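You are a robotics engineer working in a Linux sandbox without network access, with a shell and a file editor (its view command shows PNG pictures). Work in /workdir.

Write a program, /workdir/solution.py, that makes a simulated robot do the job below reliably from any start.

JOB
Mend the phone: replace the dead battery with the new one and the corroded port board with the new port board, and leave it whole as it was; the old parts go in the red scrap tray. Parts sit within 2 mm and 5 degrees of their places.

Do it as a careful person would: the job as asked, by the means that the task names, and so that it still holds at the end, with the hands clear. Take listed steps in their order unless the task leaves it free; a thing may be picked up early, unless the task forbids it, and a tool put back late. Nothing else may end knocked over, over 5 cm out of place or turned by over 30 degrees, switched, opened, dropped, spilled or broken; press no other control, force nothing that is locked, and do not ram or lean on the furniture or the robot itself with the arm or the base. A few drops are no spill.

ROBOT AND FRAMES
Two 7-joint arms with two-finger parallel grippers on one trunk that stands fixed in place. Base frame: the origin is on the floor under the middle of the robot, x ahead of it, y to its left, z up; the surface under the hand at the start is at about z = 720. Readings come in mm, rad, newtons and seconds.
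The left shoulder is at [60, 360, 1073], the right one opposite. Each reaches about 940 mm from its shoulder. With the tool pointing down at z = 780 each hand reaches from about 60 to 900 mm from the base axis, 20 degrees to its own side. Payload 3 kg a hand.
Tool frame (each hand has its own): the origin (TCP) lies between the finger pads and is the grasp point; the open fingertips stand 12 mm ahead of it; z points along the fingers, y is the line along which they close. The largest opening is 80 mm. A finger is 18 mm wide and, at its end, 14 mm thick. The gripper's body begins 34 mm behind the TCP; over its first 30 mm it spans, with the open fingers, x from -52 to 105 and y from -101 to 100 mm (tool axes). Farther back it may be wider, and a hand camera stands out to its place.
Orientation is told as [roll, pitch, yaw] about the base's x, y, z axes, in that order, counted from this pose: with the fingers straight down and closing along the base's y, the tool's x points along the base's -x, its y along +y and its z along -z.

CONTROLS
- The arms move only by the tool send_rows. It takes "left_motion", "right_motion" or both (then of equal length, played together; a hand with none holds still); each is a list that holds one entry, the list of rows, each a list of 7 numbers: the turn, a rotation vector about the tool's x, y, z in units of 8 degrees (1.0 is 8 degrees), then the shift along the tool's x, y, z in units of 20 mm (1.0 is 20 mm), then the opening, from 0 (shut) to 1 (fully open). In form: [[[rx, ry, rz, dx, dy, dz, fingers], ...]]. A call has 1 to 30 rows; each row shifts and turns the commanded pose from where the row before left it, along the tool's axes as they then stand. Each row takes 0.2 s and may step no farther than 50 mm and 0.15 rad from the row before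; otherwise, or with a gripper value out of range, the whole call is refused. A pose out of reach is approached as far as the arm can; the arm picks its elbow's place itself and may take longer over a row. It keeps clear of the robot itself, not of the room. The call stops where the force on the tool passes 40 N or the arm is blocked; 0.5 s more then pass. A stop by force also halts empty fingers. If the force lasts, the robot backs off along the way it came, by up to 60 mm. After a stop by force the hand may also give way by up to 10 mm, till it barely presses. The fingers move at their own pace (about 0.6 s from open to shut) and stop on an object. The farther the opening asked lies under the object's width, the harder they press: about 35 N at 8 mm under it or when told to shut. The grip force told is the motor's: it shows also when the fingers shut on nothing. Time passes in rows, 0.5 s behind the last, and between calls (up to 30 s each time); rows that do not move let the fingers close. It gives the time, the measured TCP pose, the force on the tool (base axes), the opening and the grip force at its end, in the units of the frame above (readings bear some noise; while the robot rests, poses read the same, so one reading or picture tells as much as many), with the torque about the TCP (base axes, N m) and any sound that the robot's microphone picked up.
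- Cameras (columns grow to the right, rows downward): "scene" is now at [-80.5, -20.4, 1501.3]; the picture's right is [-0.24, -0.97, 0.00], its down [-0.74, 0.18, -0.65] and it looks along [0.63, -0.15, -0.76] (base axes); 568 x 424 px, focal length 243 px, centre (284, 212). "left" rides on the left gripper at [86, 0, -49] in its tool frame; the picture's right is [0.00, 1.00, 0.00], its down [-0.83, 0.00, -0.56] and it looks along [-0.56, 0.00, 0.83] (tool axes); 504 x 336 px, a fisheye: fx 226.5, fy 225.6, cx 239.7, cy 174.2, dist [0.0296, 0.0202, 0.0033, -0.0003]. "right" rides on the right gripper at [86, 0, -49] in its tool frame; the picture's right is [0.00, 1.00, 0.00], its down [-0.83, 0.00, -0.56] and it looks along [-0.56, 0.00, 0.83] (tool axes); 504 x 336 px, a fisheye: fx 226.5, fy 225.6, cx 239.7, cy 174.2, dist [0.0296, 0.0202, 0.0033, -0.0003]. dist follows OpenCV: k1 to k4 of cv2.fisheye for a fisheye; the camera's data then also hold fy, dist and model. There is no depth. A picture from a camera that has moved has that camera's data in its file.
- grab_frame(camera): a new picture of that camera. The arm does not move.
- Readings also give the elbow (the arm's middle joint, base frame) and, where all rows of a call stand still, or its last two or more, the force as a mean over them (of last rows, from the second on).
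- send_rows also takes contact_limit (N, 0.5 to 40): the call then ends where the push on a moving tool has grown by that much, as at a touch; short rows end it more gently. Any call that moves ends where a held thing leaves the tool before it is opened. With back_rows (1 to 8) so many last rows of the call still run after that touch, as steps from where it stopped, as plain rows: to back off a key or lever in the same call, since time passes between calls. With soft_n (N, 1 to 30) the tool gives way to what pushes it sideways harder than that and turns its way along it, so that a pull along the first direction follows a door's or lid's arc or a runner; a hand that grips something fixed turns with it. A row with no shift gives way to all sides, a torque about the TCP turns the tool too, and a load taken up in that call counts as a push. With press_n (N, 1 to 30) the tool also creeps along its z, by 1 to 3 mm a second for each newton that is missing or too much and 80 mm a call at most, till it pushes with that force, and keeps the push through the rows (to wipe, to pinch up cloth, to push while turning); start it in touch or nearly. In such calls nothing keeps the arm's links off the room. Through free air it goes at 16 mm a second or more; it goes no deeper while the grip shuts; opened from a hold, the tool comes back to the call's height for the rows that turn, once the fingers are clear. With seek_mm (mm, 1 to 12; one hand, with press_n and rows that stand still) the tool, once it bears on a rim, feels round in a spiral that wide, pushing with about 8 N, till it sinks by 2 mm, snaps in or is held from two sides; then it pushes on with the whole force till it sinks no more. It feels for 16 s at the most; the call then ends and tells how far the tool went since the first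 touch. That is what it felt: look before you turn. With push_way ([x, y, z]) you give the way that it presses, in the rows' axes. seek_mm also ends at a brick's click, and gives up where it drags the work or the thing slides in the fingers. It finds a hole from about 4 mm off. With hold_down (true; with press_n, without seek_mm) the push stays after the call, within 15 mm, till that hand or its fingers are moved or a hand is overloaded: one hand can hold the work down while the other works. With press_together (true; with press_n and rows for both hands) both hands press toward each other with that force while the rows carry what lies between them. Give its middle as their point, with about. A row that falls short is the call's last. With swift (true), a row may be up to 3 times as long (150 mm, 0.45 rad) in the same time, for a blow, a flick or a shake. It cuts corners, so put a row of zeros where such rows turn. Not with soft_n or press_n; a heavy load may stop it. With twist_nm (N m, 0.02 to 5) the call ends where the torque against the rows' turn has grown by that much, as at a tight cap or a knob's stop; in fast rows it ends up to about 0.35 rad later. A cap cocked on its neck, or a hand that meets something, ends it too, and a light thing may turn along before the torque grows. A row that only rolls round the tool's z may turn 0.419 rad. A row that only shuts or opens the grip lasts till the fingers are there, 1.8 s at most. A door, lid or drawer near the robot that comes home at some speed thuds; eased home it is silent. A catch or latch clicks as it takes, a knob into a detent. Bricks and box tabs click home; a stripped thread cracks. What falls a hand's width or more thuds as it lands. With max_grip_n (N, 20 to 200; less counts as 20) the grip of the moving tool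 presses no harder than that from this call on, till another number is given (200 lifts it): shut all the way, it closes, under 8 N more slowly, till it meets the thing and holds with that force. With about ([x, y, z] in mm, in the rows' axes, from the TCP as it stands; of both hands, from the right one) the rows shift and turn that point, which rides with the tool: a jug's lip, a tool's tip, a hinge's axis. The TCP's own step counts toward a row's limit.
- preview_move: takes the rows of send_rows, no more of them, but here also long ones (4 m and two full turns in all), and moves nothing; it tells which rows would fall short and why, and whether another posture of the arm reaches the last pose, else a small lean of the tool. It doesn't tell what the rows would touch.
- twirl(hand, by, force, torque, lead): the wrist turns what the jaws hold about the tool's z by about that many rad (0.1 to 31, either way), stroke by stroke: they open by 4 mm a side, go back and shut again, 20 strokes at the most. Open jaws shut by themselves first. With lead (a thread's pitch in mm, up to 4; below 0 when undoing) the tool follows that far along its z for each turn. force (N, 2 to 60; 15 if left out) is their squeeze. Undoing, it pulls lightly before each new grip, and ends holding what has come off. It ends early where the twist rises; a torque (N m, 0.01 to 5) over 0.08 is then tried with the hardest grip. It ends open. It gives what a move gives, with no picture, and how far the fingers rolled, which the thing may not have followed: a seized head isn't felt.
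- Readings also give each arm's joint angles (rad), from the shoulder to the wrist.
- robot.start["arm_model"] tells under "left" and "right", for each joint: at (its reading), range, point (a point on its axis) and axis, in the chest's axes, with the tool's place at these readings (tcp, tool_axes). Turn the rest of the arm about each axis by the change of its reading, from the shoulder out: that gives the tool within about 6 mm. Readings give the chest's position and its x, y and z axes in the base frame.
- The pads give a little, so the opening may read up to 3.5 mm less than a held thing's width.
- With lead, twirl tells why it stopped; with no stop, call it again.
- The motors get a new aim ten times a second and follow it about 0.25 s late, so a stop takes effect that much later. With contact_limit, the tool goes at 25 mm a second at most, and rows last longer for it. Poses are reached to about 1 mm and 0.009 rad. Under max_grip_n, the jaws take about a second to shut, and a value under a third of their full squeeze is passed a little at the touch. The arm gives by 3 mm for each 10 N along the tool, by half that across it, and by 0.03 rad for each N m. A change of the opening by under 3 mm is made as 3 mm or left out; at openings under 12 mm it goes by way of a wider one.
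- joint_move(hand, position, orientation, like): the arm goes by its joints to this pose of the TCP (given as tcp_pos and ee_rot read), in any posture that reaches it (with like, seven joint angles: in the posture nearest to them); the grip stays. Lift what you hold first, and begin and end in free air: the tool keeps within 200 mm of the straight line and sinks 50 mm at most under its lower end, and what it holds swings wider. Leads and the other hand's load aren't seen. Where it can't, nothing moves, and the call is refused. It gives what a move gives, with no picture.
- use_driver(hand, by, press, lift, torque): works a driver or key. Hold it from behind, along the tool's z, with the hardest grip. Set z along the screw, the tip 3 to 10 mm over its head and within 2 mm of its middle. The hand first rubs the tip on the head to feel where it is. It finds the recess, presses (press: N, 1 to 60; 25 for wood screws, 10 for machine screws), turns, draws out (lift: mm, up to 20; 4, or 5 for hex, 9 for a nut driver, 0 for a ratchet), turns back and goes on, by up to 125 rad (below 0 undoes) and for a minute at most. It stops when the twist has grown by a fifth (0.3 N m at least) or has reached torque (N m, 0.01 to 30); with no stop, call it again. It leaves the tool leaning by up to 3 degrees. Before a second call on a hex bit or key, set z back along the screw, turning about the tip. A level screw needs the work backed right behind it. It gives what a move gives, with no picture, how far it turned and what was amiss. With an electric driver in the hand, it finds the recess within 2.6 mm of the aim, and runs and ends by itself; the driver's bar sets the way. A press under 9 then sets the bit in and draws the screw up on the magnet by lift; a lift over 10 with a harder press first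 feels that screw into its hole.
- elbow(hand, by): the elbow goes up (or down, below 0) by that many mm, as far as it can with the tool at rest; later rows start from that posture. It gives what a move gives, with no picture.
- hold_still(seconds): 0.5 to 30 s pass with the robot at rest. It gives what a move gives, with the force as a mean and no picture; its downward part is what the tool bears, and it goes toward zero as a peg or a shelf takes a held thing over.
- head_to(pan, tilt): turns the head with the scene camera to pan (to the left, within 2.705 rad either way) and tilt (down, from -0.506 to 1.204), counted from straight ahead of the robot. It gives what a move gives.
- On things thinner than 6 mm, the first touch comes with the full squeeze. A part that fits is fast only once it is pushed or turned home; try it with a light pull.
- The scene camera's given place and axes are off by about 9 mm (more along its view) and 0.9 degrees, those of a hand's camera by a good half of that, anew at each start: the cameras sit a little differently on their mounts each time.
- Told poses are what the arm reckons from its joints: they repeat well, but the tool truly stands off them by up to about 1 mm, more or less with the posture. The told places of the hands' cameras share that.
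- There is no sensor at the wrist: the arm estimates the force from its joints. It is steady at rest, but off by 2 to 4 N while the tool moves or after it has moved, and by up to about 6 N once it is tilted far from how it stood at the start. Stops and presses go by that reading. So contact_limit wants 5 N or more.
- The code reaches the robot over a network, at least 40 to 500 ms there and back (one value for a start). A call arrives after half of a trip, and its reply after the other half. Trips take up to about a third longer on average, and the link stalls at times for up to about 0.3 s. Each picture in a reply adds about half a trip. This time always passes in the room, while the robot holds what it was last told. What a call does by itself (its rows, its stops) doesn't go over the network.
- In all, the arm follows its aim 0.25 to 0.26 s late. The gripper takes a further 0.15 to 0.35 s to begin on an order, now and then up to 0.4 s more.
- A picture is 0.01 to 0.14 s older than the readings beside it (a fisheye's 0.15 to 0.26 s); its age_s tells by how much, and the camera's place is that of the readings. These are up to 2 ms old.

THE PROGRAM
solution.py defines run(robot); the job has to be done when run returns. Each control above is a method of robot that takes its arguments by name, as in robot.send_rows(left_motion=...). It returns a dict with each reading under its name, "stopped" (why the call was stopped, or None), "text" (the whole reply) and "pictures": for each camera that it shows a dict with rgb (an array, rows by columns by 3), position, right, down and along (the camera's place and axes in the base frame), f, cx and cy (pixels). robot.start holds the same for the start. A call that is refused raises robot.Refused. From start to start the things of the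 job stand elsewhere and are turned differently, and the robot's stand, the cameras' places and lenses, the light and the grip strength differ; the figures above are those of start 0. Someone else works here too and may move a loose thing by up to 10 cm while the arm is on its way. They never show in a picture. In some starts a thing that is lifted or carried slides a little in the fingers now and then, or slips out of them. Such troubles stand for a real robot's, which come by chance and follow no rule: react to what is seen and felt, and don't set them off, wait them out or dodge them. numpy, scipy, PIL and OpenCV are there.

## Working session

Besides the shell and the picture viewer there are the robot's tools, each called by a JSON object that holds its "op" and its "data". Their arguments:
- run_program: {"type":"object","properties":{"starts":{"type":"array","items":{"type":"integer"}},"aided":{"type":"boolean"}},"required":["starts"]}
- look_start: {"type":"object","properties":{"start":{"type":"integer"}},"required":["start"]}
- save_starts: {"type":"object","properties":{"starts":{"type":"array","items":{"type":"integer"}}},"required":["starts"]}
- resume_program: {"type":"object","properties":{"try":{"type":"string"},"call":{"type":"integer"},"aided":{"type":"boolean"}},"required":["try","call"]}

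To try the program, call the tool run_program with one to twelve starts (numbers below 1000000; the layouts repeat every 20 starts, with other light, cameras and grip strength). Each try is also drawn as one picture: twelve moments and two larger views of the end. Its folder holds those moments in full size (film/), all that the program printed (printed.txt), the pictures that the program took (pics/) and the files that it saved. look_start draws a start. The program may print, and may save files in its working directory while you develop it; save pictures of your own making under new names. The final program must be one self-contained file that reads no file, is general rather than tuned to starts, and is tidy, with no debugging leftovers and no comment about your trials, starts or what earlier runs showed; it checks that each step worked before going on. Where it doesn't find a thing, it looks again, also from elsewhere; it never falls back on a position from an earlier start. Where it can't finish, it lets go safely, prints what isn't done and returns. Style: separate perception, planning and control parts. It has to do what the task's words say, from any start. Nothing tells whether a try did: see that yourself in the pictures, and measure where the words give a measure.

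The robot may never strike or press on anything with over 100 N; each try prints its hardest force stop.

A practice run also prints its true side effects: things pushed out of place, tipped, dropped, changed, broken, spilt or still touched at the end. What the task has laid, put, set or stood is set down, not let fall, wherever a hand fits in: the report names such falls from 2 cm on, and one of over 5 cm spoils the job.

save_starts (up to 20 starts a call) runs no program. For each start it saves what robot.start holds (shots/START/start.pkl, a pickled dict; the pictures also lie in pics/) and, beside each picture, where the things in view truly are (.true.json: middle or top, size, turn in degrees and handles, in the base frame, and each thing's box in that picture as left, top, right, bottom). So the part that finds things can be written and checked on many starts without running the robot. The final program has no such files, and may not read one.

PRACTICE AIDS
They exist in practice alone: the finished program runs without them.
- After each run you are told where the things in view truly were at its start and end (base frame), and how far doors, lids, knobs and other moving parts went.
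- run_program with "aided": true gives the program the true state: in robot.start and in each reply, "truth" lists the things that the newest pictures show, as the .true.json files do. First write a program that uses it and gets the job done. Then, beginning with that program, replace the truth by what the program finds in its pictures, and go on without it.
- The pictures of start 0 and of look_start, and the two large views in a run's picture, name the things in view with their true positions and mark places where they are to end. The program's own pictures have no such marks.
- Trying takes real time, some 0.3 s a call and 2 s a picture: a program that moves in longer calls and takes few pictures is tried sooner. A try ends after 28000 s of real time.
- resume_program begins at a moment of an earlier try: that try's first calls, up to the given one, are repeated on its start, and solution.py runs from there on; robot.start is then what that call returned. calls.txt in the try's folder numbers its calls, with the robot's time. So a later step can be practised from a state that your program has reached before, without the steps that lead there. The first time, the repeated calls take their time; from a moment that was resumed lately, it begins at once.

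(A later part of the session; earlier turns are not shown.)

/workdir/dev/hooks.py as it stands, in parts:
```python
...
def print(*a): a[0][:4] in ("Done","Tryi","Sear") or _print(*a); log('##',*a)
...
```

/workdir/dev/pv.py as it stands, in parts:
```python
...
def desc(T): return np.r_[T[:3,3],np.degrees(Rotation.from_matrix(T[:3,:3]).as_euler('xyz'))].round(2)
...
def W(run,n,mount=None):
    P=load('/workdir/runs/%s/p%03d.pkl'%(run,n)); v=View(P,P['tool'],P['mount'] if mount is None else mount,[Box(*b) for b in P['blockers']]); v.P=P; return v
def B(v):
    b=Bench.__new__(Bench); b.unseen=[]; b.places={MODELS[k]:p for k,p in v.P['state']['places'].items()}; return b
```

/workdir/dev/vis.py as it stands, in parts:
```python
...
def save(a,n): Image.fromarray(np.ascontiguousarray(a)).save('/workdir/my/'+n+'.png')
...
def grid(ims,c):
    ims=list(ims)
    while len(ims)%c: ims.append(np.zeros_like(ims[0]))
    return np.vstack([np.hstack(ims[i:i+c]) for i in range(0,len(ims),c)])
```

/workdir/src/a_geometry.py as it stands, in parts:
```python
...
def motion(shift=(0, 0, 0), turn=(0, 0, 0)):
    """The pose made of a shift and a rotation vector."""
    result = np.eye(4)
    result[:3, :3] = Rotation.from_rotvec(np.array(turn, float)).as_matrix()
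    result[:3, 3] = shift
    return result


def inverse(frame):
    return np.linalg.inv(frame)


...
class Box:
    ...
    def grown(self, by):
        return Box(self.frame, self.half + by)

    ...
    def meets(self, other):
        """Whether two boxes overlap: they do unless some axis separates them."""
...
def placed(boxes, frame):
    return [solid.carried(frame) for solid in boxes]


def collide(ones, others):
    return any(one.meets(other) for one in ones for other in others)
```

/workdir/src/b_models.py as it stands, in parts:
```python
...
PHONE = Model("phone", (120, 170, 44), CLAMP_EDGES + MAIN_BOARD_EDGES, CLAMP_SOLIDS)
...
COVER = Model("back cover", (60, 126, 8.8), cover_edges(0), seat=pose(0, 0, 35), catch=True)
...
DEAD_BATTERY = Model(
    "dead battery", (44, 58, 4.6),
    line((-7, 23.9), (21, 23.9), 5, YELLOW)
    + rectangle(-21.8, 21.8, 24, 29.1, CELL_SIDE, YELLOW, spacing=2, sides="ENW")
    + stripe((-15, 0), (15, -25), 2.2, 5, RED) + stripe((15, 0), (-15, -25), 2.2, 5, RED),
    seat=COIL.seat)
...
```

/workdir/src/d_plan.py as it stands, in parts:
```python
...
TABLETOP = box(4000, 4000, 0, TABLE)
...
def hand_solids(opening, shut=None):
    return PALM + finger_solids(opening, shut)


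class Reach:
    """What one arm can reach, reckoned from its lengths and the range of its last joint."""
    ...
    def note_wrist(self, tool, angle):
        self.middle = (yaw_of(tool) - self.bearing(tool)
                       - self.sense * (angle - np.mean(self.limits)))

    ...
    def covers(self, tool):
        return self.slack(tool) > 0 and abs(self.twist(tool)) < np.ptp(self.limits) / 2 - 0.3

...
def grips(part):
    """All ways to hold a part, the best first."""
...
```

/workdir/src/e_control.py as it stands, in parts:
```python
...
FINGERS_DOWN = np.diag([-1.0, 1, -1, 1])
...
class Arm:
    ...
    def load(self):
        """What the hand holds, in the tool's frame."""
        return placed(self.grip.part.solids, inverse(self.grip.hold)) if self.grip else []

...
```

```bash
cd /workdir && cat src/e_control.py src/f_job.py; cat dev/hooks.py dev/stress.py dev/lg.sh dev/pv.py
```

```text
# ======================================================================================
# Control
# ======================================================================================

FINGERS_DOWN = np.diag([-1.0, 1, -1, 1])
ROW_SHIFT, ROW_TURN, ROWS_PER_CALL = 20.0, np.radians(8), 30
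TOUCH_FORCE, GUARD_FORCE, GRIP_FORCE, PUSH_FORCE = 6, 10, 20, 29
GIVE_ACROSS = 0.15      # mm for each newton
STANDOFF = 7.0          # the last stretch before a touch, which is crept


class Arm:
    """One arm: where it is told to be (aim), where it is (tool) and what it feels and hears."""

    def __init__(self, robot, side):
        self.robot, self.side = robot, side
        self.reach = Reach(robot.start, side)
        self.mount, self.height_error, self.calibrated = NOMINAL_MOUNT, 0.0, False
        self.grip, self.heard = None, ""
        self._read(robot.start)
        self.aim, self.aim_opening = self.tool, WIDEST

    def _read(self, reply):
        turn = Rotation.from_euler("xyz", reply[f"{self.side}_ee_rot"]).as_rotvec()
        told = motion(reply[f"{self.side}_tcp_pos"], turn) @ FINGERS_DOWN
        self.tool = raised(told, -self.height_error)
        self.opening = reply[f"{self.side}_opening"]
        self.force = np.array(reply[f"{self.side}_ft_force"])
        self.reach.note_wrist(self.tool, reply[f"{self.side}_joint angles"][-1])
        self.heard += str(reply.get("heard", ""))

    def _follow(self, waypoints, **options):
        """Play one row for each waypoint; gives why the robot stopped early, or None."""
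        for begin in range(0, len(waypoints), ROWS_PER_CALL):
            rows, aims = [], [self.aim]
            for waypoint in waypoints[begin:begin + ROWS_PER_CALL]:
                step = inverse(aims[-1]) @ waypoint
                # Rows count in hundredths, so each one takes up what the last left over.
                row = np.round([*turn_of(step) / ROW_TURN, *step[:3, 3] / ROW_SHIFT], 2)
                aims.append(aims[-1] @ motion(row[3:] * ROW_SHIFT, row[:3] * ROW_TURN))
                rows.append([*row.tolist(), float(self.aim_opening / WIDEST)])
            try:
                reply = self.robot.send_rows(**{f"{self.side}_motion": [rows]}, **options)
            except self.robot.Refused as refusal:
                raise Failed(f"the robot refused a move: {refusal}") from refusal
            self._read(reply)
            self.aim = aims[-1]
            stop = reply["stopped"]
            if stop:
                nearest = min(aims, key=lambda aim: np.linalg.norm(aim[:3, 3] - self.tool[:3, 3]))
                on_line = "row's line" in stop and apart(nearest, self.tool) < 1.5
                self.aim = at_height(nearest, self.tool[2, 3]) if on_line else self.tool
                return stop
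        return None

    def load(self):
        """What the hand holds, in the tool's frame."""
        return placed(self.grip.part.solids, inverse(self.grip.hold)) if self.grip else []

    def solids(self):
        return hand_solids(max(self.opening, self.aim_opening), self.opening) + self.load()

    def move(self, *targets, step=40.0, still=0):
        """Move through free air from target to target, easing in and out."""
        waypoints = [waypoint for start, end in zip((self.aim, *targets), targets)
                     for waypoint in self.reach.path(start, end, step, eased=True)]
        goal = targets[-1]
        for _ in range(3):
            stop = self._follow(waypoints + [goal] * still)
            if stop:
                raise Failed(f"the {self.side} hand was {stop}")
            if np.linalg.norm((goal - self.tool)[:3, 3]) < 3 and turned(goal, self.tool) < 0.025:
                return
            self.aim = self.tool
            waypoints = self.reach.path(self.aim, goal, 10)
        raise Failed(f"the {self.side} hand does not reach {goal[:3, 3].round()}")

    def creep(self, depth, step=0.6, force=TOUCH_FORCE):
        """Go straight down by depth or till something is touched; true if it was."""
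        waypoints = self.reach.path(self.aim, raised(self.aim, -depth), step)
        return bool(self._follow(waypoints, contact_limit=force))

    def descend(self, target, beyond=0.0, within=1.5):
        """From above, line up on target and come down on it; true if something was touched."""
        near = raised(target, STANDOFF)
        depth = self.tool[2, 3] - near[2, 3]
        if depth > 8 and self.creep(depth, step=3, force=GUARD_FORCE):
            return True
        self.move(near, step=10)
        for _ in range(4):
            error = (near - self.tool)[:3, 3]
            if np.abs(error[:2]).max() <= within:
                break
            self._follow([pose(*0.6 * error[:2]) @ self.aim])
        return self.creep((self.aim[2, 3] + self.tool[2, 3]) / 2 - target[2, 3] + beyond)

    def open_to(self, width, rise):
        self.aim_opening = min(width, WIDEST)
        self._follow([raised(self.aim, rise)] * 3)
        self.grip = None

    def close(self):
        self.aim_opening = 0
        self._follow([self.aim] * 4, max_grip_n=GRIP_FORCE)

    def holds(self):
        return self.grip is not None and abs(self.opening - self.grip.width) < 5

    def push_till_snap(self):
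        """From a touch, push straight down ever harder, then ease off; true if a catch took."""
        rest, way, self.heard = self.force, [self.aim], ""
        while "snap" not in self.heard and self.force[2] < PUSH_FORCE and len(way) < 11:
            sideways = np.clip(GIVE_ACROSS * (self.force - rest)[:2], -0.8, 0.8)
            if self._follow([pose(*sideways, -1.8) @ self.aim]):
                break
            way.append(self.aim)
        self._follow(way[::-1])
        return "snap" in self.heard

    def set_height(self, height):
        """From now on, count the tool's present height as this one. The camera's stays."""
        error = self.tool[2, 3] - height
        self.height_error += error
        self.tool, self.aim = raised(self.tool, -error), raised(self.aim, -error)
        self.mount = raised(self.mount, -error)

    def look(self, check_hold=False):
        """A view from the hand's camera, whose sight the fingers and their load block."""
        picture = self.robot.grab_frame(camera=self.side)["pictures"][self.side]
        fingers = [solid.grown(2.5) for solid in finger_solids(self.opening)]
        view = View(picture, self.tool, self.mount, placed(fingers, self.tool))
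        if check_hold:
            self.grip.hold = fit_hold(view, self.grip.part, self.grip.hold)
        view.blockers += placed(self.load(), self.tool)
        return view


# ======================================================================================
# The job
# ======================================================================================

STEPS = [
    ("take off the back cover", COVER, ASIDE),
    ("take out the coil plate", COIL, ASIDE),
    ("take out the loudspeaker", SPEAKER, ASIDE),
    ("put the dead battery in the scrap tray", DEAD_BATTERY, SCRAP),
    ("put the corroded port board in the scrap tray", OLD_BOARD, SCRAP),
    ("fit the new port board", NEW_BOARD, SEAT),
    ("fit the new battery", NEW_BATTERY, SEAT),
    ("refit the loudspeaker", SPEAKER, SEAT),
    ("refit the coil plate", COIL, SEAT),
    ("refit the back cover", COVER, SEAT),
]
ATTEMPTS = 8
HEAD_POSES = [(0, 0.85), (-0.35, 0.85), (0.35, 0.85), (0, 0.6), (0, 1.1)]


class Repair:
    """Works with one arm at a time, while the other waits at rest."""

    def __init__(self, robot):
        self.robot = robot
        self.arm, self.idle = Arm(robot, "right"), Arm(robot, "left")
        self.bench = None

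    def prepare(self):
        for arm in (self.arm, self.idle):
            arm.move(at_height(arm.aim, arm.reach.rest[2, 3]), arm.reach.rest, still=2)
        self.bench = self.survey()
        tray = self.bench.places[TRAY] @ ACROSS
        if self.idle.reach.slack(tray) > self.arm.reach.slack(tray):
            self.arm, self.idle = self.idle, self.arm
        surveyed = self.bench.places[PHONE]
        phone = self.find_closed_phone(surveyed)
        self.bench.shift((phone - surveyed)[:2, 3])
        self.bench.note(PHONE, phone)
        self.calibrate(CLOSED_PHONE)
        self.locate(TRAY)

    def survey(self):
        for pan, tilt in HEAD_POSES:
            self.robot.head_to(pan=pan, tilt=tilt)
            try:
                return Bench(View(self.robot.grab_frame(camera="scene")["pictures"]["scene"]))
            except Failed as trouble:
                print(f"Looking again: {trouble}.")
        raise Failed("the phone, the scrap tray and the new parts were not all found")

    def find_closed_phone(self, guess):
        for tools in islice(stereo_stances(self.arm.reach, guess, (240, 240, 0), self.obstacles()), 4):
            sighting = detect(self.look_from(tools), CLOSED_PHONE, guess, STRAY, freedoms=FREE)
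            if sighting.score > SURE:
                return at_height(levelled(sighting.pose), TABLE)
        raise Failed("the hand's camera does not find the phone")

    def calibrate(self, model):
        """Find how the camera sits on the hand, then feel for the height of the clamp's base."""
        arm, bench = self.arm, self.bench
        tools = circling_stances(arm.reach, bench.places[PHONE], PHONE.length, self.obstacles())
        views = self.look_from(sorted(tools, key=arm.reach.twist))
        mount, sighting = fit_mount(views, model, bench.places[PHONE], arm.mount)
        if sighting.score < SURE:
            raise Failed(f"the {arm.side} camera's pictures of the phone do not agree")
        arm.mount = mount
        bench.note(PHONE, sighting.pose)
        bench.track(views)
        astride = sighting.pose @ pose(y=-30, z=CLAMP_BASE) @ ACROSS
        for _ in range(3):
            self.travel(astride)
            if arm.descend(astride, beyond=10) and arm.tool[2, 3] < astride[2, 3] + 5:
                arm.set_height(astride[2, 3])
                arm.calibrated = True
                return
        raise Failed("the base of the phone's clamp was not felt")

    def change_arms(self):
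        self.travel(self.arm.reach.rest)
        self.arm, self.idle = self.idle, self.arm
        if not self.arm.calibrated:
            self.calibrate(self.bench.looks_of(PHONE))

    def obstacles(self):
        return self.bench.solids(without=self.arm.grip and self.arm.grip.part)

    def way_to(self, tool):
        return route(self.arm.reach, self.arm.aim, tool, self.arm.solids(), self.obstacles())

    def travel(self, tool):
        """Go to above a pose of the tool."""
        self.arm.move(*self.way_to(tool), step=25 if self.arm.grip else 40, still=1)

    def look_from(self, tools):
        views = []
        for tool in tools:
            self.arm.move(*self.way_to(tool), tool, still=2)
            views.append(self.arm.look())
        return views

    def locate(self, thing):
        """Measure where a thing is, searching for it if it is not where it was."""
        if not any(self.inspect(thing, guess, choice % 4)
                   for choice, guess in enumerate(self.guesses(thing))):
            raise Failed(f"the {thing.name} is nowhere to be seen")

    def guesses(self, thing):
        """The thing's last place, then what looks like it from higher up and from all sides."""
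        last = self.bench.places[thing]
        yield last
        print(f"Searching for the {thing.name}.")
        for offset in [(0, 0), (-STRAY, 0), (STRAY, 0), (0, -STRAY), (0, STRAY)]:
            area = pose(*offset) @ levelled(last)
            for tool in circling_stances(self.arm.reach, area, 240, self.obstacles()):
                sighting = self.bench.spot(self.look_from([tool]), thing, area)
                if sighting.score > LIKELY:
                    yield sighting.pose

    def inspect(self, thing, guess, choice):
        """Look closely at guess, moving over if the thing lies off it; true if it is found."""
        for _ in range(3):
            over = levelled(guess) @ ACROSS
            if not self.arm.grip and self.arm.reach.slack(over) < min(0, self.idle.reach.slack(over)):
                self.change_arms()
            pairs = stereo_stances(self.arm.reach, guess, thing.size, self.obstacles())
            pairs = list(islice(pairs, choice + 1))
            if not pairs:
                return False
            sighting = self.bench.spot(self.look_from(pairs[-1]), thing, guess)
            if sighting.score < LIKELY:
                return False
            if apart(sighting.pose, guess) < 0.4 * thing.radius:
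                break
            guess = sighting.pose
        last = self.bench.places[thing]
        expected = apart(sighting.pose, last) < 3 and turned(sighting.pose, last) < 0.1
        if expected or sighting.score > SURE:
            self.bench.note(thing, sighting.pose)
            return True
        return False

    def bring(self, part, goal):
        """Move a part till it is seen at its goal and, if it has a catch, heard to snap in."""
        self.locate(part)
        for _ in range(ATTEMPTS):
            plan = plan_transfer(self.bench, (self.arm.reach, self.idle.reach), part, goal)
            if plan.reach is self.idle.reach:
                self.change_arms()
            else:
                self.carry_out(plan)
            self.locate(part)
            if goal.reached(self.bench, part) and (goal is not SEAT or self.fasten(part)):
                return
        raise Failed(f"the {part.name} did not get to its place")

    def carry_out(self, plan):
        try:
            self.pick(plan.grip)
            self.put(plan.goal, plan.spot)
        except Failed as trouble:
            print(f"Trying again with the {plan.grip.part.name}: {trouble}.")
            self.let_go()

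    def pick(self, grip):
        arm, place = self.arm, self.bench.places[grip.part]
        target = place @ grip.hold
        arm.aim_opening = grip.opening
        self.travel(target)
        arm.descend(target, beyond=grip.deeper, within=(grip.opening - grip.width) / 6)
        if arm.tool[2, 3] > target[2, 3] + 2.2:
            raise Failed("the fingers came down on something")
        arm.close()
        # Closing centres and squares the part; along the pads it stays where it lay.
        along, _, deep = transform(inverse(target), arm.tool[:3, 3])
        arm.grip = replace(grip, hold=grip.hold @ pose(along, 0, deep), opening=grip.width + 8)
        if arm.holds():
            arm.move(raised(arm.aim, 9), step=4)
        if not arm.holds():
            raise Failed(f"the fingers closed to {arm.opening:.0f} mm")

    def put(self, goal, spot):
        """Set the held part down at spot or, if that will not do, elsewhere at its goal."""
        blocked = []
        for _ in range(4):
            self.travel(spot @ self.arm.grip.hold)
            seen = self.check_spot(goal.holder, spot) if goal.holder else spot
            if apart(seen, spot) < 5:
                if self.lower(seen, exact=goal is SEAT):
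                    return
                blocked.append(seen)
            spot = self.free_spot(goal, blocked)
        raise Failed("it would not go down in its place")

    def free_spot(self, goal, blocked=()):
        for spot in goal.spots(self.bench, self.arm.reach, self.arm.grip):
            if all(apart(spot, other) > 25 for other in blocked):
                return spot
        raise Failed("there is no room to put it down")

    def check_spot(self, holder, spot):
        """Look at the held part and the holder under it; gives where spot on it now lies."""
        view = self.arm.look(check_hold=holder is PHONE)
        on_holder = inverse(self.bench.places[holder]) @ spot
        if holder not in self.bench.track([view]):
            self.locate(holder)
            self.travel(spot @ self.arm.grip.hold)
        return self.bench.places[holder] @ on_holder

    def lower(self, spot, exact):
        """Lower the held part on spot and let go; false if it does not come to rest there."""
        arm = self.arm
        target, arm.heard = spot @ arm.grip.hold, ""
        touched = arm.descend(target, beyond=6, within=0.5 if exact else 1.5)
        if not arm.holds():
            raise Failed("it left the fingers")
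        # It may have slid down between the pads, by its own height at the most.
        if not touched or arm.tool[2, 3] > target[2, 3] + arm.grip.part.height + 1:
            return False
        self.release(ease=0 if exact else 1.5)
        return True

    def release(self, ease=0.0):
        """Open the fingers, rising by ease so that they drag nothing along."""
        arm, grip = self.arm, self.arm.grip
        self.bench.note(grip.part, self.bench.rested(grip.part, arm.tool @ inverse(grip.hold)))
        arm.open_to(max(grip.opening, arm.opening + 8), ease)

    def let_go(self):
        """Empty the hand after a mishap; what it still holds is set down."""
        if self.arm.holds():
            try:
                self.put(ASIDE, self.free_spot(ASIDE))
            except Failed:
                if self.arm.holds():
                    self.arm.creep(self.arm.tool[2, 3] - TABLE - FINGERTIP, step=2)
        if self.arm.grip:
            self.release()

    def fasten(self, part):
        """Push a seated part home if it has a catch; true if it then sits fast."""
        arm = self.arm
        if not part.catch or "snap" in arm.heard:
            return True
        top = self.bench.seat(part) @ pose(z=part.height) @ ACROSS
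        arm.aim_opening = 20
        self.travel(top)
        if arm.descend(top, beyond=7) and arm.tool[2, 3] < top[2, 3] + 3.5:
            arm.push_till_snap()
        self.locate(part)
        return "snap" in arm.heard and SEAT.reached(self.bench, part)

    def withdraw(self):
        if self.bench:
            self.let_go()
            self.travel(self.arm.reach.rest)


def run(robot):
    repair, left = Repair(robot), list(STEPS)
    try:
        repair.prepare()
        while left:
            words, part, goal = left[0]
            repair.bring(part, goal)
            print(f"Done: {words}.")
            left.pop(0)
    except Failed as trouble:
        print(f"Stopped: {trouble}.")
        print(f"Not done: {'; '.join(words for words, _, _ in left)}.")
    try:
        repair.withdraw()
    except Failed as trouble:
        print(f"Not done: draw the hand back, as {trouble}.")


# ---- development hooks
import pickle as _pk, time as _tm, traceback as _tb
np.set_printoptions(suppress=True, linewidth=200, precision=2)
def desc(T): return np.r_[T[:3,3],np.degrees(Rotation.from_matrix(T[:3,:3]@(FINGERS_DOWN[:3,:3] if T[2,2]<0 else np.eye(3))).as_euler('xyz'))].round(1)
LOG=open('log.txt','w')
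def log(*a): LOG.write(' '.join(map(str,a))+'\n'); LOG.flush()
KEY=('new port board','new battery','back cover','red scrap tray','new parts mat','leaflet','clamped phone','loudspeaker','coil plate','dead battery','corroded port board')
class Spy:
    def __init__(s, r): s.r=r; s.start=r.start; s.Refused=r.Refused; s.n=0; s.pics=0; s.truth={}
    def __getattr__(s, k):
        f=getattr(s.r,k)
        def call(**kw):
            if s.n>900 or s.pics>260: raise RuntimeError('practice cap')
            d=f(**kw); s.n+=1; s.pics+=k=='grab_frame'
            if k=='grab_frame':
                log(s.n,'pic',kw['camera'])
                if kw['camera']=='scene': _pk.dump(d['pictures']['scene'],open('s%03d.pkl'%s.n,'wb'))
            elif k=='send_rows':
                h='left' if 'left_motion' in kw else 'right'
                log('%d t%.0f %s n%d %s %s o%.1f g%.0f F%s %s %s %s'%(s.n,d['t'],h[0],len(kw[h+'_motion'][0]),np.array(d[h+'_tcp_pos']),np.degrees(d[h+'_ee_rot']).round(1),d[h+'_opening'],d[h+'_gripper_force'],np.array(d[h+'_ft_force']),'CL' if 'contact_limit' in kw else '',d.get('heard',''),'touch' if 'as much as was asked' in (d['stopped'] or '') else ('STOP '+d['stopped'][:200] if d['stopped'] else '')))
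            for t in d.get('truth') or []:
                if t['name'] not in KEY or 'centre' not in t: continue
                v=np.array([*t.get('centre',t.get('top')),t['yaw'],t.get('tilt',0)]); o=s.truth.get(t['name'])
                if o is None or np.abs((v-o+180)%360-180).max()>1.5:
                    s.truth[t['name']]=v
                    if o is not None: log('   truth',t['name'],v)
            return d
        return call
def _wrap(owner,name,after):
    f=getattr(owner,name) if not isinstance(owner,dict) else owner[name]
    def g(*a,**k):
        t=_tm.process_time(); r=f(*a,**k); after(r,_tm.process_time()-t,*a,**k); return r
    if isinstance(owner,dict): owner[name]=g
    else: setattr(owner,name,g)
def _state():
    b=REP[0].bench
    return dict(places={k.name:v for k,v in b.places.items()},centre=b.grid.centre,side=REP[0].arm.side,arms={a.side:(a.mount,a.height_error,a.calibrated) for a in (REP[0].arm,REP[0].idle)})
def _look(v,t,arm,**k):
    _pk.dump(dict(rgb=v.rgb.astype(np.uint8),f=v.focal[0],fy=v.focal[1],cx=v.centre[0],cy=v.centre[1],dist=v.distortion,model='fisheye',tool=v.tool,mount=arm.mount,open=arm.opening,blockers=[(b.frame,b.half) for b in v.blockers],hold=arm.grip and (arm.grip.part.name,arm.grip.hold),truth=dict(SPY[0].truth),state=_state()),open('p%03d.pkl'%SPY[0].n,'wb'))
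def _spot(r,t,b,views,thing,guess):
    log('  SPOT',SPY[0].n,thing.name,'%.2f'%r.score,desc(r.pose),'vs guess',desc(inverse(guess)@r.pose)[[0,1,2,5]],('seat %s'%desc(inverse(b.seat(thing))@r.pose) if thing.seat is not None and apart(b.seat(thing),r.pose)<15 else ''),'%.1fs'%t)
def _raw(v,p,h):
    e=v.tool@inverse(h); s=best(fit([v],p,e@pose(y=k),(0,1,2,3,4)) for k in (0,-4,4,-8,8)); return desc(inverse(e)@s.pose),'%.2f'%s.score
REP,SPY=[],[]
_wrap(Arm,'look',_look); _wrap(Bench,'spot',_spot)
_wrap(Repair,'__init__',lambda r,t,s,robot:REP.append(s))
_note=Bench.note
def _note2(b,thing,place):
    if thing in HOLDERS and (apart(place,b.places[thing])>1.2 or turned(place,b.places[thing])>.01): log('    NOTE',thing.name,desc(inverse(b.places[thing])@place)[[0,1,5]])
    _note(b,thing,place)
Bench.note=_note2
_wrap(Bench,'track',lambda r,t,b,v:len(v)==1 and log('    track',[(h.name[:5],round(float(fit(v,b.looks_of(h),b.places[h]).score),2)) for h in r]))
_wrap(Bench,'__init__',lambda r,t,b,v:log('  BENCH',{k.name:desc(p)[[0,1,5]].tolist() for k,p in b.places.items() if k.seat is None}))
_wrap(Arm,'set_height',lambda r,t,a,h:log('  HEIGHT',a.side,round(a.height_error,2),desc(inverse(NOMINAL_MOUNT)@a.mount)))
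_wrap(globals(),'fit_mount',lambda r,t,v,*a:log('  MOUNT',len(v),'%.2f'%r[1].score,desc(r[1].pose),'%.1fs'%t))
_wrap(globals(),'fit_hold',lambda r,t,v,p,h:log('  HOLD',p.name,'kept' if r is h else 'MOVED',*_raw(v,p,h)))
_wrap(globals(),'plan_transfer',lambda r,t,b,rs,p,g:log('  PLAN',p.name,type(r.goal).__name__,desc(r.grip.hold@inverse(ACROSS)),round(r.grip.deeper,1),desc(r.spot),'%.1fs'%t))
_print=print
def print(*a): a[0][:4] in ("Done","Tryi","Sear") or _print(*a); log('##',*a)
_run=run
def run(robot):
    SPY.append(Spy(robot)); t=_tm.time()
    try: _run(SPY[0])
    except Exception as e: log(_tb.format_exc()); print("CRASH",repr(e))
    finally: log('real',round(_tm.time()-t),'cpu',round(_tm.process_time()))

# ---- practice only: drop the load at random
_rng=[None]; _dropped=set()
_getattr=Spy.__getattr__
def _ga(s,k):
    f=_getattr(s,k)
    if k!='send_rows': return f
    def call(**kw):
        if _rng[0] is None: _rng[0]=np.random.default_rng(int(s.start['pictures']['scene']['rgb'].sum()))
        rng=_rng[0]; g=REP[0].arm.grip; h=[x for x in kw if x.endswith('_motion')][0]; rows=kw[h][0]
        far=np.abs(np.array(rows)[:,3:5]).sum()*20>60
        if g and far and 'contact_limit' not in kw and STEP[0] not in _dropped:
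            _dropped.add(STEP[0])
            if rng.random()<0.6:
                i=int(rng.integers(0,max(1,len(rows)-2))); rows=[list(r) for r in rows[:i+4]]
                for r in rows[i:]: r[6]=(g.width+6)/80
                log('   DROP',g.part.name); f(**{h:[rows]}); d=f(**{h:[[[0]*6+[(g.width-12)/80]]*3]})
                d['stopped']='stopped: dropped'; return d
        return f(**kw)
    return call
Spy.__getattr__=_ga
STEP=[0]
_wrap(Repair,'bring',lambda *a:STEP.__setitem__(0,STEP[0]+1))
#!/bin/bash
# lg.sh run from to
awk -v a=$2 -v b=$3 '/^[0-9]+ /{n=$1} n>=a && n<=b' /workdir/runs/$1/log.txt | sed 's/  */ /g; s/vs guess/g/; s/\[ /[/g' | cut -c1-140
import pickle, glob, sys
for f in ('a_geometry','b_models','c_percept','d_plan','e_control','f_job'): exec(open('/workdir/src/%s.py'%f).read())
from vis import save, grid, big, load
np.set_printoptions(suppress=True,linewidth=170,precision=2)
def fingers(T,op):
    return placed([b for s in (1,-1) for b in (box(24,20,-12,14.5,y=s*(op/2+7.5)),box(30,44,-40,-2,y=s*(op/2+20)))],T)
def V(f,mount=NOMINAL_MOUNT):
    P=load('/workdir/runs/'+f+'.pkl'); T=np.eye(4); T[:3,:3]=P['R']; T[:3,3]=P['tcp']
    v=View(P,T,mount,fingers(T,P['open'])); v.P=P; v.name=f; return v
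def desc(T): return np.r_[T[:3,3],np.degrees(Rotation.from_matrix(T[:3,:3]).as_euler('xyz'))].round(2)
def draw(v,items,s=3,pad=15,size=None):
    im=big(np.clip(v.rgb,0,255).astype(np.uint8),s); allp=[]
    for m,T in items:
        M=match_edges(v,m,T,1.5); uv=v.project(transform(T,M.points)); allp.append(uv); ok=(abs(M.misses(v,T))<1)&(M.weights>0)
        for q,o in zip(uv,ok): cv2.circle(im,tuple(np.rint((q+.5)*s-.5).astype(int).tolist()),1,(0,255,0) if o else (255,0,255),-1)
    if size:
        c=np.concatenate(allp); c=(c.max(0)+c.min(0))/2*s if len(c) else np.array([250,170])*s
        im=cv2.getRectSubPix(im,size,tuple(np.rint(c)+.5))
    return im[::-1,::-1]
def peredge(model,obs,usez=True):
    """obs: list of (view,pose). per edge offset and dz"""
    for e in model.edges:
        m=Model('',model.size,[e],model.solids); rows=[];b=[]
        ring=np.ptp(e.normals[:,0])>1
        for v,T in obs:
            M=match_edges(v,m,T,3)
            if not len(M.points): continue
            d=np.linalg.norm(e.points[None,:,-1,:2]-M.points[:,None,:2],axis=2).argmin(1); N=e.normals[d]; r=M.misses(v,T)
            J=[(EdgeMatches(M.points+dd*.1,M.pixels,M.normals,M.weights).misses(v,T)-r)*10 for dd in [N,np.array([0,0,1.])]+([np.array([1.,0,0]),np.array([0,1.,0])] if ring else [])]
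            k=M.weights>.3; rows.append(np.array(J).T[k]); b.append(r[k])
        if not rows: print('none'); continue
        A=np.concatenate(rows);b=np.concatenate(b)
        o=least_squares(lambda x:np.r_[A@x+b,x[1]*(.3 if usez else 100)],np.zeros(A.shape[1]),loss='soft_l1',f_scale=.3)
        print(e.points[:,-1].mean(0).round(1),'ring' if ring else e.normals[0,:2].round(),'off,dz',o.x.round(2),'n',len(b),'res %.2f -> %.2f'%(np.median(abs(b)),np.median(abs(o.fun))))
MODELS={m.name:m for m in (COVER,COIL,SPEAKER,NEW_BATTERY,DEAD_BATTERY,NEW_BOARD,OLD_BOARD,LEAFLET,*HOLDERS)}
def W(run,n,mount=None):
    P=load('/workdir/runs/%s/p%03d.pkl'%(run,n)); v=View(P,P['tool'],P['mount'] if mount is None else mount,[Box(*b) for b in P['blockers']]); v.P=P; return v
def B(v):
    b=Bench.__new__(Bench); b.unseen=[]; b.places={MODELS[k]:p for k,p in v.P['state']['places'].items()}; return b
```

```bash
cd /workdir && for s in 203 204 210 216; do echo == $s; grep -n -E "SPOT|DROP|truth|##" runs/017_start$s/log.txt | tail -7 | cut -c1-170; done; echo; grep -E "SPOT|DROP|truth|##" runs/017_start214/log.txt | tail -12 | cut -c1-170; cat dev/vis.py
```

```text
== 203
49:   DROP back cover
51:   truth back cover [ 490.    3.  736. -180.   24.]
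53:## Trying again with the back cover: the right hand was stopped: dropped.
59:  SPOT 46 back cover 1.00 [492.6   2.5 732.4  -0.1  24.1 179.7] vs guess [-10.   34.2  -2.9  -0.2]  0.9s
64:  SPOT 50 back cover 1.00 [493.    2.7 732.7   0.1  24.4 179.7] vs guess [-0.5 -0.2  0.1  0. ]  0.3s
65:## Stopped: no hand can get at the back cover.
66:## Not done: take off the back cover; take out the coil plate; take out the loudspeaker; put the dead battery in the scrap tray; put the corroded port board in the scr
== 204
49:   DROP back cover
51:   truth back cover [ 492.  -68.  737. -180.   26.]
53:## Trying again with the back cover: the right hand was stopped: dropped.
59:  SPOT 46 back cover 0.98 [492.9 -68.4 733.6   0.   25.  179.7] vs guess [-36.9   0.1  13.6  -0.1]  1.1s
64:  SPOT 50 back cover 0.97 [492.9 -68.1 733.3   0.1  25.6 179.9] vs guess [ 0.1 -0.3 -0.3  0.2]  0.1s
65:## Stopped: no hand can get at the back cover.
66:## Not done: take off the back cover; take out the coil plate; take out the loudspeaker; put the dead battery in the scrap tray; put the corroded port board in the scr
== 210
46:   truth back cover [ 660. -118.  768.  180.    0.]
47:   DROP back cover
49:   truth back cover [ 589. -102.  736.  179.   23.]
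51:## Trying again with the back cover: the right hand was stopped: dropped.
57:  SPOT 46 back cover 0.98 [ 590.9 -102.5  732.5   -0.2   23.7  179.2] vs guess [ 19.7  10.1 -29.2 -37.9]  1.2s
58:## Stopped: no hand can get at the back cover.
59:## Not done: take off the back cover; take out the coil plate; take out the loudspeaker; put the dead battery in the scrap tray; put the corroded port board in the scr
== 216
48:   DROP back cover
50:   truth back cover [ 496. -112.  739. -179.   29.]
52:   truth back cover [ 493. -112.  738. -180.   27.]
53:## Trying again with the back cover: the right hand was stopped: dropped.
59:  SPOT 46 back cover 1.00 [ 495.4 -111.5  734.1    0.4   27.  -179.8] vs guess [ 4.8 11.8 -1.2  0.3]  0.7s
60:## Stopped: no hand can get at the back cover.
61:## Not done: take off the back cover; take out the coil plate; take out the loudspeaker; put the dead battery in the scrap tray; put the corroded port board in the scr

  SPOT 115 loudspeaker 1.00 [ 531.6 -128.   720.     0.     0.   179.7] vs guess [ -6.5 -10.    0.   -0.4]  0.8s
  SPOT 119 loudspeaker 0.99 [ 531.8 -128.   720.     0.     0.   179.9] vs guess [-0.1 -0.   0.   0.2]  0.1s
## Done: take out the loudspeaker.
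  SPOT 123 dead battery 0.96 [ 609.8  -12.1  755.5    0.     0.  -179.9] vs guess [ 0.5 -0.2  0.   0. ] seat [ 0.1 -0.   0.   0.   0.   0.1] 0.2s
   truth dead battery [ 610.  -12.  767. -180.    0.]
   DROP dead battery
   truth dead battery [702. -83. 722. 180.   0.]
## Trying again with the dead battery: the right hand was stopped: dropped.
  SPOT 137 dead battery 0.87 [701.7 -83.5 720.    0.    0.  179.8] vs guess [ 25.1 -21.2 -28.   -0.1]  1.5s
  SPOT 141 dead battery 0.98 [701.5 -83.7 720.    0.    0.  179.7] vs guess [ 0.2  0.1  0.  -0.1]  0.3s
## Stopped: no hand can get at the dead battery.
## Not done: put the dead battery in the scrap tray; put the corroded port board in the scrap tray; fit the new port board; fit the new battery; refit the loudspeaker; re
import numpy as np, cv2, pickle
from PIL import Image
def load(p): return pickle.load(open(p,'rb'))
def project(P,X):
    X=np.asarray(X,float)-P['position']
    x=X@P['right'];y=X@P['down'];z=X@P['along']
    if P.get('model')=='fisheye':
        r=np.hypot(x,y)+1e-12; th=np.arctan2(r,z); k=P['dist']; t2=th*th
        td=th*(1+t2*(k[0]+t2*(k[1]+t2*(k[2]+t2*k[3]))))
        return np.stack([P['cx']+P['f']*td*x/r,P['cy']+P['fy']*td*y/r],-1)
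    return np.stack([P['cx']+P['f']*x/z,P['cy']+P['f']*y/z],-1)
def ray(P,uv):
    uv=np.asarray(uv,float)
    x=(uv[...,0]-P['cx'])/P['f'];y=(uv[...,1]-P['cy'])/P.get('fy',P['f'])
    if P.get('model')=='fisheye':
        td=np.hypot(x,y)+1e-12; th=td.copy(); k=P['dist']
        for i in range(20):
            t2=th*th; th=td/(1+t2*(k[0]+t2*(k[1]+t2*(k[2]+t2*k[3]))))
        v=np.stack([np.sin(th)*x/td,np.sin(th)*y/td,np.cos(th)],-1)
    else:
        v=np.stack([x,y,np.ones_like(x)],-1); v/=np.linalg.norm(v,axis=-1,keepdims=True)
    return v@np.array([P['right'],P['down'],P['along']])
def onplane(P,uv,z):
    r=ray(P,uv); return P['position']+r*((z-P['position'][2])/r[...,2])[...,None]
def warp(P,o,ex,ey,w,h,s):
    u,v=np.meshgrid((np.arange(int(w*s))+.5)/s-w/2,(np.arange(int(h*s))+.5)/s-h/2)
    X=np.array(o,float)+u[...,None]*np.array(ex,float)+v[...,None]*np.array(ey,float)
    uv=project(P,X).astype(np.float32)
    return cv2.remap(P['rgb'],uv[...,0],uv[...,1],cv2.INTER_CUBIC)
def save(a,n): Image.fromarray(np.ascontiguousarray(a)).save('/workdir/my/'+n+'.png')
def big(a,s=2): return cv2.resize(a,None,fx=s,fy=s,interpolation=cv2.INTER_CUBIC)
def grid(ims,c):
    ims=list(ims)
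    while len(ims)%c: ims.append(np.zeros_like(ims[0]))
    return np.vstack([np.hstack(ims[i:i+c]) for i in range(0,len(ims),c)])
```

```bash
cd /workdir/dev && cat > j1.py <<'E'
exec(open('pv.py').read())
st=load('/workdir/shots/0/start.pkl')
cases=[('017_start203',50),('017_start204',50),('017_start210',46),('017_start216',46),('017_start214',141)]
ims=[]
for run,n in cases:
    v=W(run,n); b=B(v); part=DEAD_BATTERY if '214' in run else COVER
    r=Reach(st,'right'); 
    T=motion(st['right_tcp_pos'],Rotation.from_euler('xyz',st['right_ee_rot']).as_rotvec())@FINGERS_DOWN
    r.note_wrist(T,st['right_joint angles'][-1])
    print(run,desc(inverse(b.places[PHONE])@b.places[part]))
    from collections import Counter
    C=Counter()
    for g in grips(part):
        tool=b.places[part]@g.hold
        why=[]
        if not r.covers(tool): why.append('reach')
        S=placed(hand_solids(g.opening,g.width),tool)
        for i,s in enumerate(S):
            if s.meets(TABLETOP): why.append('T%d'%i)
            for th,p in b.places.items():
                if th is not part and collide([s],placed([x.grown(th.berth) for x in th.solids],p)): why.append(th.name[:5]+str(i))
        C[tuple(why)]+=1
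    for k,c in sorted(C.items(),key=lambda x:len(x[0]))[:6]: print('   ',k,c)
    ims.append(np.clip(v.rgb,0,255).astype(np.uint8))
save(grid(ims,3),'a')
E
python3 j1.py
```

```text
017_start203 [ 77.97 -55.2   15.3    0.     0.     0.  ]
    () 22
    ('phone5',) 2
    ('reach',) 22
    ('phone4',) 1
    ('phone1',) 3
    ('reach', 'phone3') 2
017_start204 [102.92   0.37   0.     0.     0.    -0.07]
    ('phone4',) 35
    ('reach', 'phone2') 32
    ('louds0', 'phone4') 1
    ('phone0', 'phone4') 1
    ('dead 0', 'phone4') 1
    ('phone4', 'phone5') 1
017_start210 [ 59.23 -35.31  41.7    0.     0.    37.03]
    () 138
    ('phone1',) 6
    ('phone1', 'coil 1', 'dead 1') 6
017_start216 [ 60.01 -18.26  15.3    0.     0.    -0.06]
    ('phone4',) 8
    ('phone4', 'phone5') 10
    ('reach', 'phone2') 8
    ('reach', 'phone2', 'phone3') 9
    ('phone4', 'phone5', 'dead 5') 3
    ('phone4', 'phone5', 'coil 5', 'dead 5') 4
017_start214 [-116.87   86.69   28.      0.      0.     -0.09]
    () 163
    ('reach',) 108
    ('scrap1',) 11
    ('phone1',) 15
    ('reach', 'scrap1') 3
```

View /workdir/my/a.png

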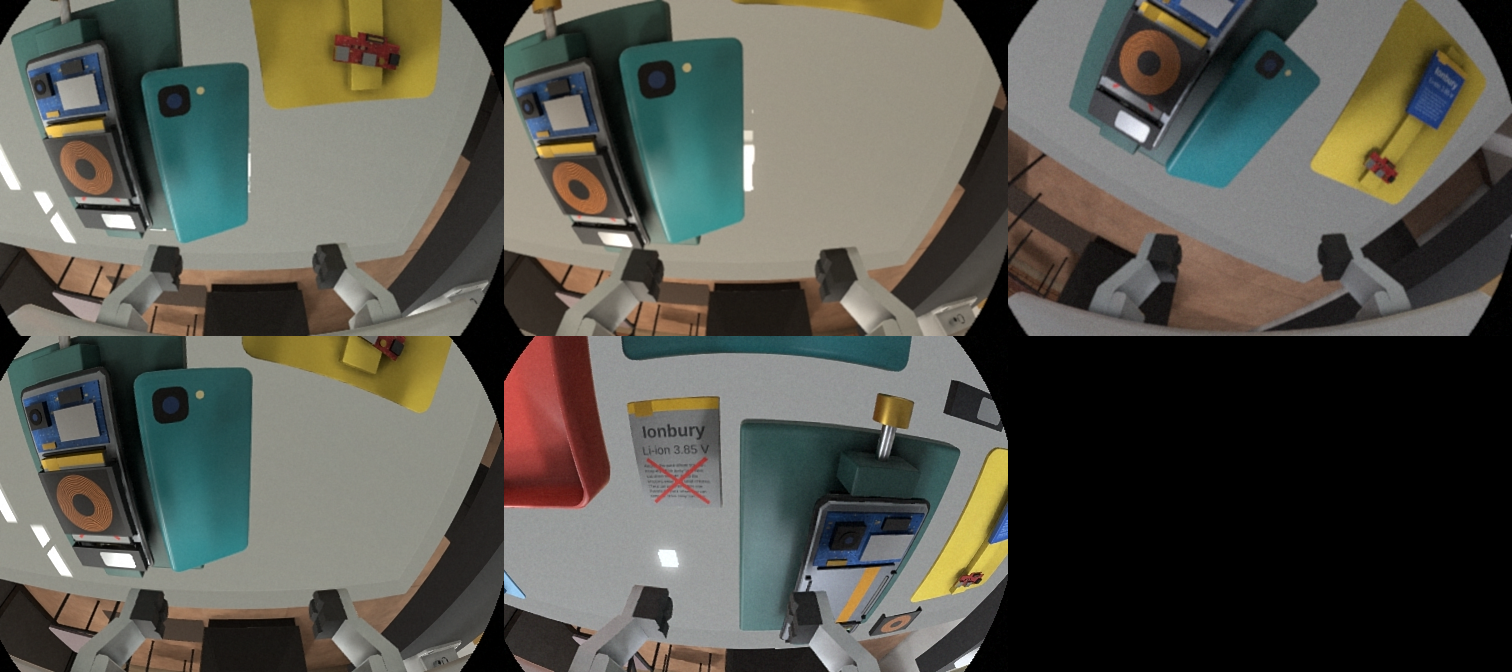

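```bash
cd /workdir/dev && cat > j1.py <<'E'
exec(open('pv.py').read())
st=load('/workdir/shots/0/start.pkl')
cases=[('017_start203',50,[493.,2.7,732.7,0.1,24.4,179.7]),('017_start204',50,[492.9,-68.1,733.3,0.1,25.6,179.9]),('017_start210',46,[590.9,-102.5,732.5,-0.2,23.7,179.2]),('017_start216',46,[495.4,-111.5,734.1,0.4,27.,-179.8]),('017_start214',141,[701.5,-83.7,720.,0.,0.,179.7])]
def reach(side):
    r=Reach(st,side); 
    T=motion(st[side+'_tcp_pos'],Rotation.from_euler('xyz',st[side+'_ee_rot']).as_rotvec())@FINGERS_DOWN
    r.note_wrist(T,st[side+'_joint angles'][-1]); return r
from collections import Counter
if __name__=='__main__':
  for run,n,P in cases:
    v=W(run,n); b=B(v); part=DEAD_BATTERY if '214' in run else COVER
    b.places[part]=motion(P[:3],Rotation.from_euler('xyz',P[3:],degrees=True).as_rotvec())
    r=reach('right')
    print(run,desc(inverse(b.places[PHONE])@b.places[part]))
    C=Counter()
    for g in grips(part):
        tool=b.places[part]@g.hold
        why=[]
        if not r.covers(tool): why.append('reach')
        S=placed(hand_solids(g.opening,g.width),tool)
        for i,s in enumerate(S):
            if s.meets(TABLETOP): why.append('T%d'%i)
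            for th,p in b.places.items():
                if th is not part and collide([s],placed([x.grown(th.berth) for x in th.solids],p)): why.append(th.name[:5]+str(i))
        C[tuple(why)]+=1
    for k,c in sorted(C.items(),key=lambda x:len(x[0]))[:6]: print('   ',k,c)
E
python3 j1.py
```

```text
017_start203 [ 67.54 -21.25  12.7    0.1   24.4   -0.2 ]
    ('T2',) 9
    ('T2', 'coil 4') 2
    ('T2', 'louds4') 3
    ('T2', 'mat o2') 2
    ('reach', 'T4') 9
    ('T0', 'T2') 2
017_start204 [66.05  0.23 13.3   0.1  25.6   0.11]
    ('T2',) 8
    ('T2', 'phone4') 9
    ('T2', 'coil 4') 5
    ('T2', 'louds4') 2
    ('reach', 'T4') 8
    ('T0', 'T2') 4
017_start210 [ 68.88 -15.35  12.5   -0.2   23.7   -0.86]
    ('T2',) 13
    ('T2', 'phone4') 6
    ('T2', 'louds4') 2
    ('reach', 'T4') 13
    ('new b0', 'T2') 1
    ('T0', 'T2') 7
017_start216 [64.88 -6.49 14.1   0.4  27.    0.24]
    ('T2',) 6
    ('T2', 'coil 4') 6
    ('T2', 'louds4') 5
    ('T2', 'mat o2') 2
    ('reach', 'T4') 7
    ('T0', 'T2') 9
017_start214 [-91.64  65.61   0.     0.     0.    -0.29]
    ('back 2',) 24
    ('back 4',) 29
    ('phone2', 'scrap5') 3
    ('phone0', 'phone2') 2
    ('phone0', 'back 2') 16
    ('back 4', 'scrap5') 1
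```

```bash
cd /workdir && for f in runs/01[3-6]_*/log.txt; do awk -v f=$(basename $(dirname $f)) '/truth/{t=$0} /## Trying/{print f, substr($0,25,60), "|", t}' $f; done | sed 's/  */ /g' | cut -c1-170; cat dev/slides.py | head -30
```

```text
013_start1 dead battery: it would not go down in its place. | truth dead battery [ 755. -256. 767. 0. 0.]
013_start1 dead battery: it would not go down in its place. | truth dead battery [ 755. -263. 767. 0. 0.]
013_start1 back cover: the fingers came down on something. | truth coil plate [ 560. -112. 760. 180. 0.]
013_start1 back cover: the fingers came down on something. | truth coil plate [ 560. -112. 760. 180. 0.]
013_start10 back cover: the fingers came down on something. | truth back cover [854. -93. 724. 178. 0.]
013_start18 back cover: the right hand was stopped in row 10 (right han | truth back cover [677. 19. 724. 179. 0.]
013_start18 back cover: there is no room to put it down. | truth back cover [737. 89. 734. 176. 0.]
013_start3 back cover: the right hand was stopped in row 3 (right hand | truth back cover [ 680. 18. 725. -180. 0.]
013_start3 new port board: the right hand was stopped in row 14 (right | truth new port board [499. 16. 737. 176. 31.]
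013_start4 back cover: the right hand was stopped in row 10 (right han | truth back cover [ 449. -67. 724. -180. 0.]
013_start5 corroded port board: there is no room to put it down. | truth corroded port board [660. 31. 766. 180. 0.]
013_start5 corroded port board: there is no room to put it down. | truth corroded port board [743. -19. 759. -91. 0.]
013_start5 corroded port board: there is no room to put it down. | truth corroded port board [744. -19. 758. -90. 0.]
013_start5 corroded port board: there is no room to put it down. | truth corroded port board [743. -19. 759. -90. 0.]
013_start5 corroded port board: there is no room to put it down. | truth corroded port board [743. -20. 759. -90. 0.]
013_start6 dead battery: the right hand was stopped in row 8 (right ha | truth dead battery [ 621. -30. 739. -136. 29.]
013_start8 loudspeaker: the fingers came down on something. | truth new battery [ 610. -12. 759. -180. 1.]
014_start15 dead battery: the right hand was stopped in row 20 (right h | truth dead battery [ 755. -157. 726. 89. 0.]
014_start16 dead battery: the right hand was stopped in row 15 (right h | truth dead battery [ 728. -215. 726. 90. 0.]
014_start3 back cover: the right hand was stopped in row 9 (right hand | truth back cover [473. 31. 733. 178. 16.]
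014_start3 back cover: the fingers closed to 49 mm. | truth back cover [473. 31. 733. 178. 16.]
014_start3 back cover: the fingers closed to 48 mm. | truth back cover [479. 32. 733. 177. 16.]
014_start3 dead battery: the right hand was stopped in row 12 (right h | truth dead battery [657. -87. 722. 152. 0.]
015_start12 back cover: the right hand was stopped in row 8 (right hand | truth back cover [481. 23. 734. 178. 16.]
015_start27 loudspeaker: the fingers closed to 0 mm. | truth loudspeaker [577. 137. 723. -90. 0.]
015_start3 coil plate: it left the fingers. | truth coil plate [ 559. -149. 723. -180. 0.]
016_start105 dead battery: it left the fingers. | truth dead battery [ 876. -166. 726. -3. 0.]
import re,sys,glob,numpy as np
from scipy.spatial.transform import Rotation as R
np.set_printoptions(suppress=True,precision=1)
num=lambda s:np.array(s.split(),float)
for f in sorted(sum([glob.glob('/workdir/runs/%s_start*/log.txt'%a) for a in sys.argv[1:]],[])):
    part=None; first=None
    for l in open(f):
        m=re.match(r'\s+PLAN (.*) (Seat|Aside|Scrap)',l)
        if m: part=m.group(1); first=None
        m=re.match(r'(\d+) t\d+ \w n\d+ \[(.*?)\] \[(.*?)\] o([\d.]+) g(-?\d+)',l)
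        if m: n=int(m.group(1)); p=num(m.group(2)); e=num(m.group(3)); g=int(m.group(5)); o=float(m.group(4)); stop='STOP' in l
        m=re.match(r'\s+truth (.*) \[(.*)\]',l)
        if m and m.group(1)==part and g>8 and not stop and o>15:
            v=num(m.group(2)); rel=np.r_[R.from_euler('xyz',e,degrees=True).inv().apply(v[:3]-p),(v[3]-e[2]+45)%90-45,v[4]]
            if first is None: first=rel
            elif np.abs(rel-first).max()>1.6: print(f.split('/')[3],n,part,rel-first,o,g); first=rel
```

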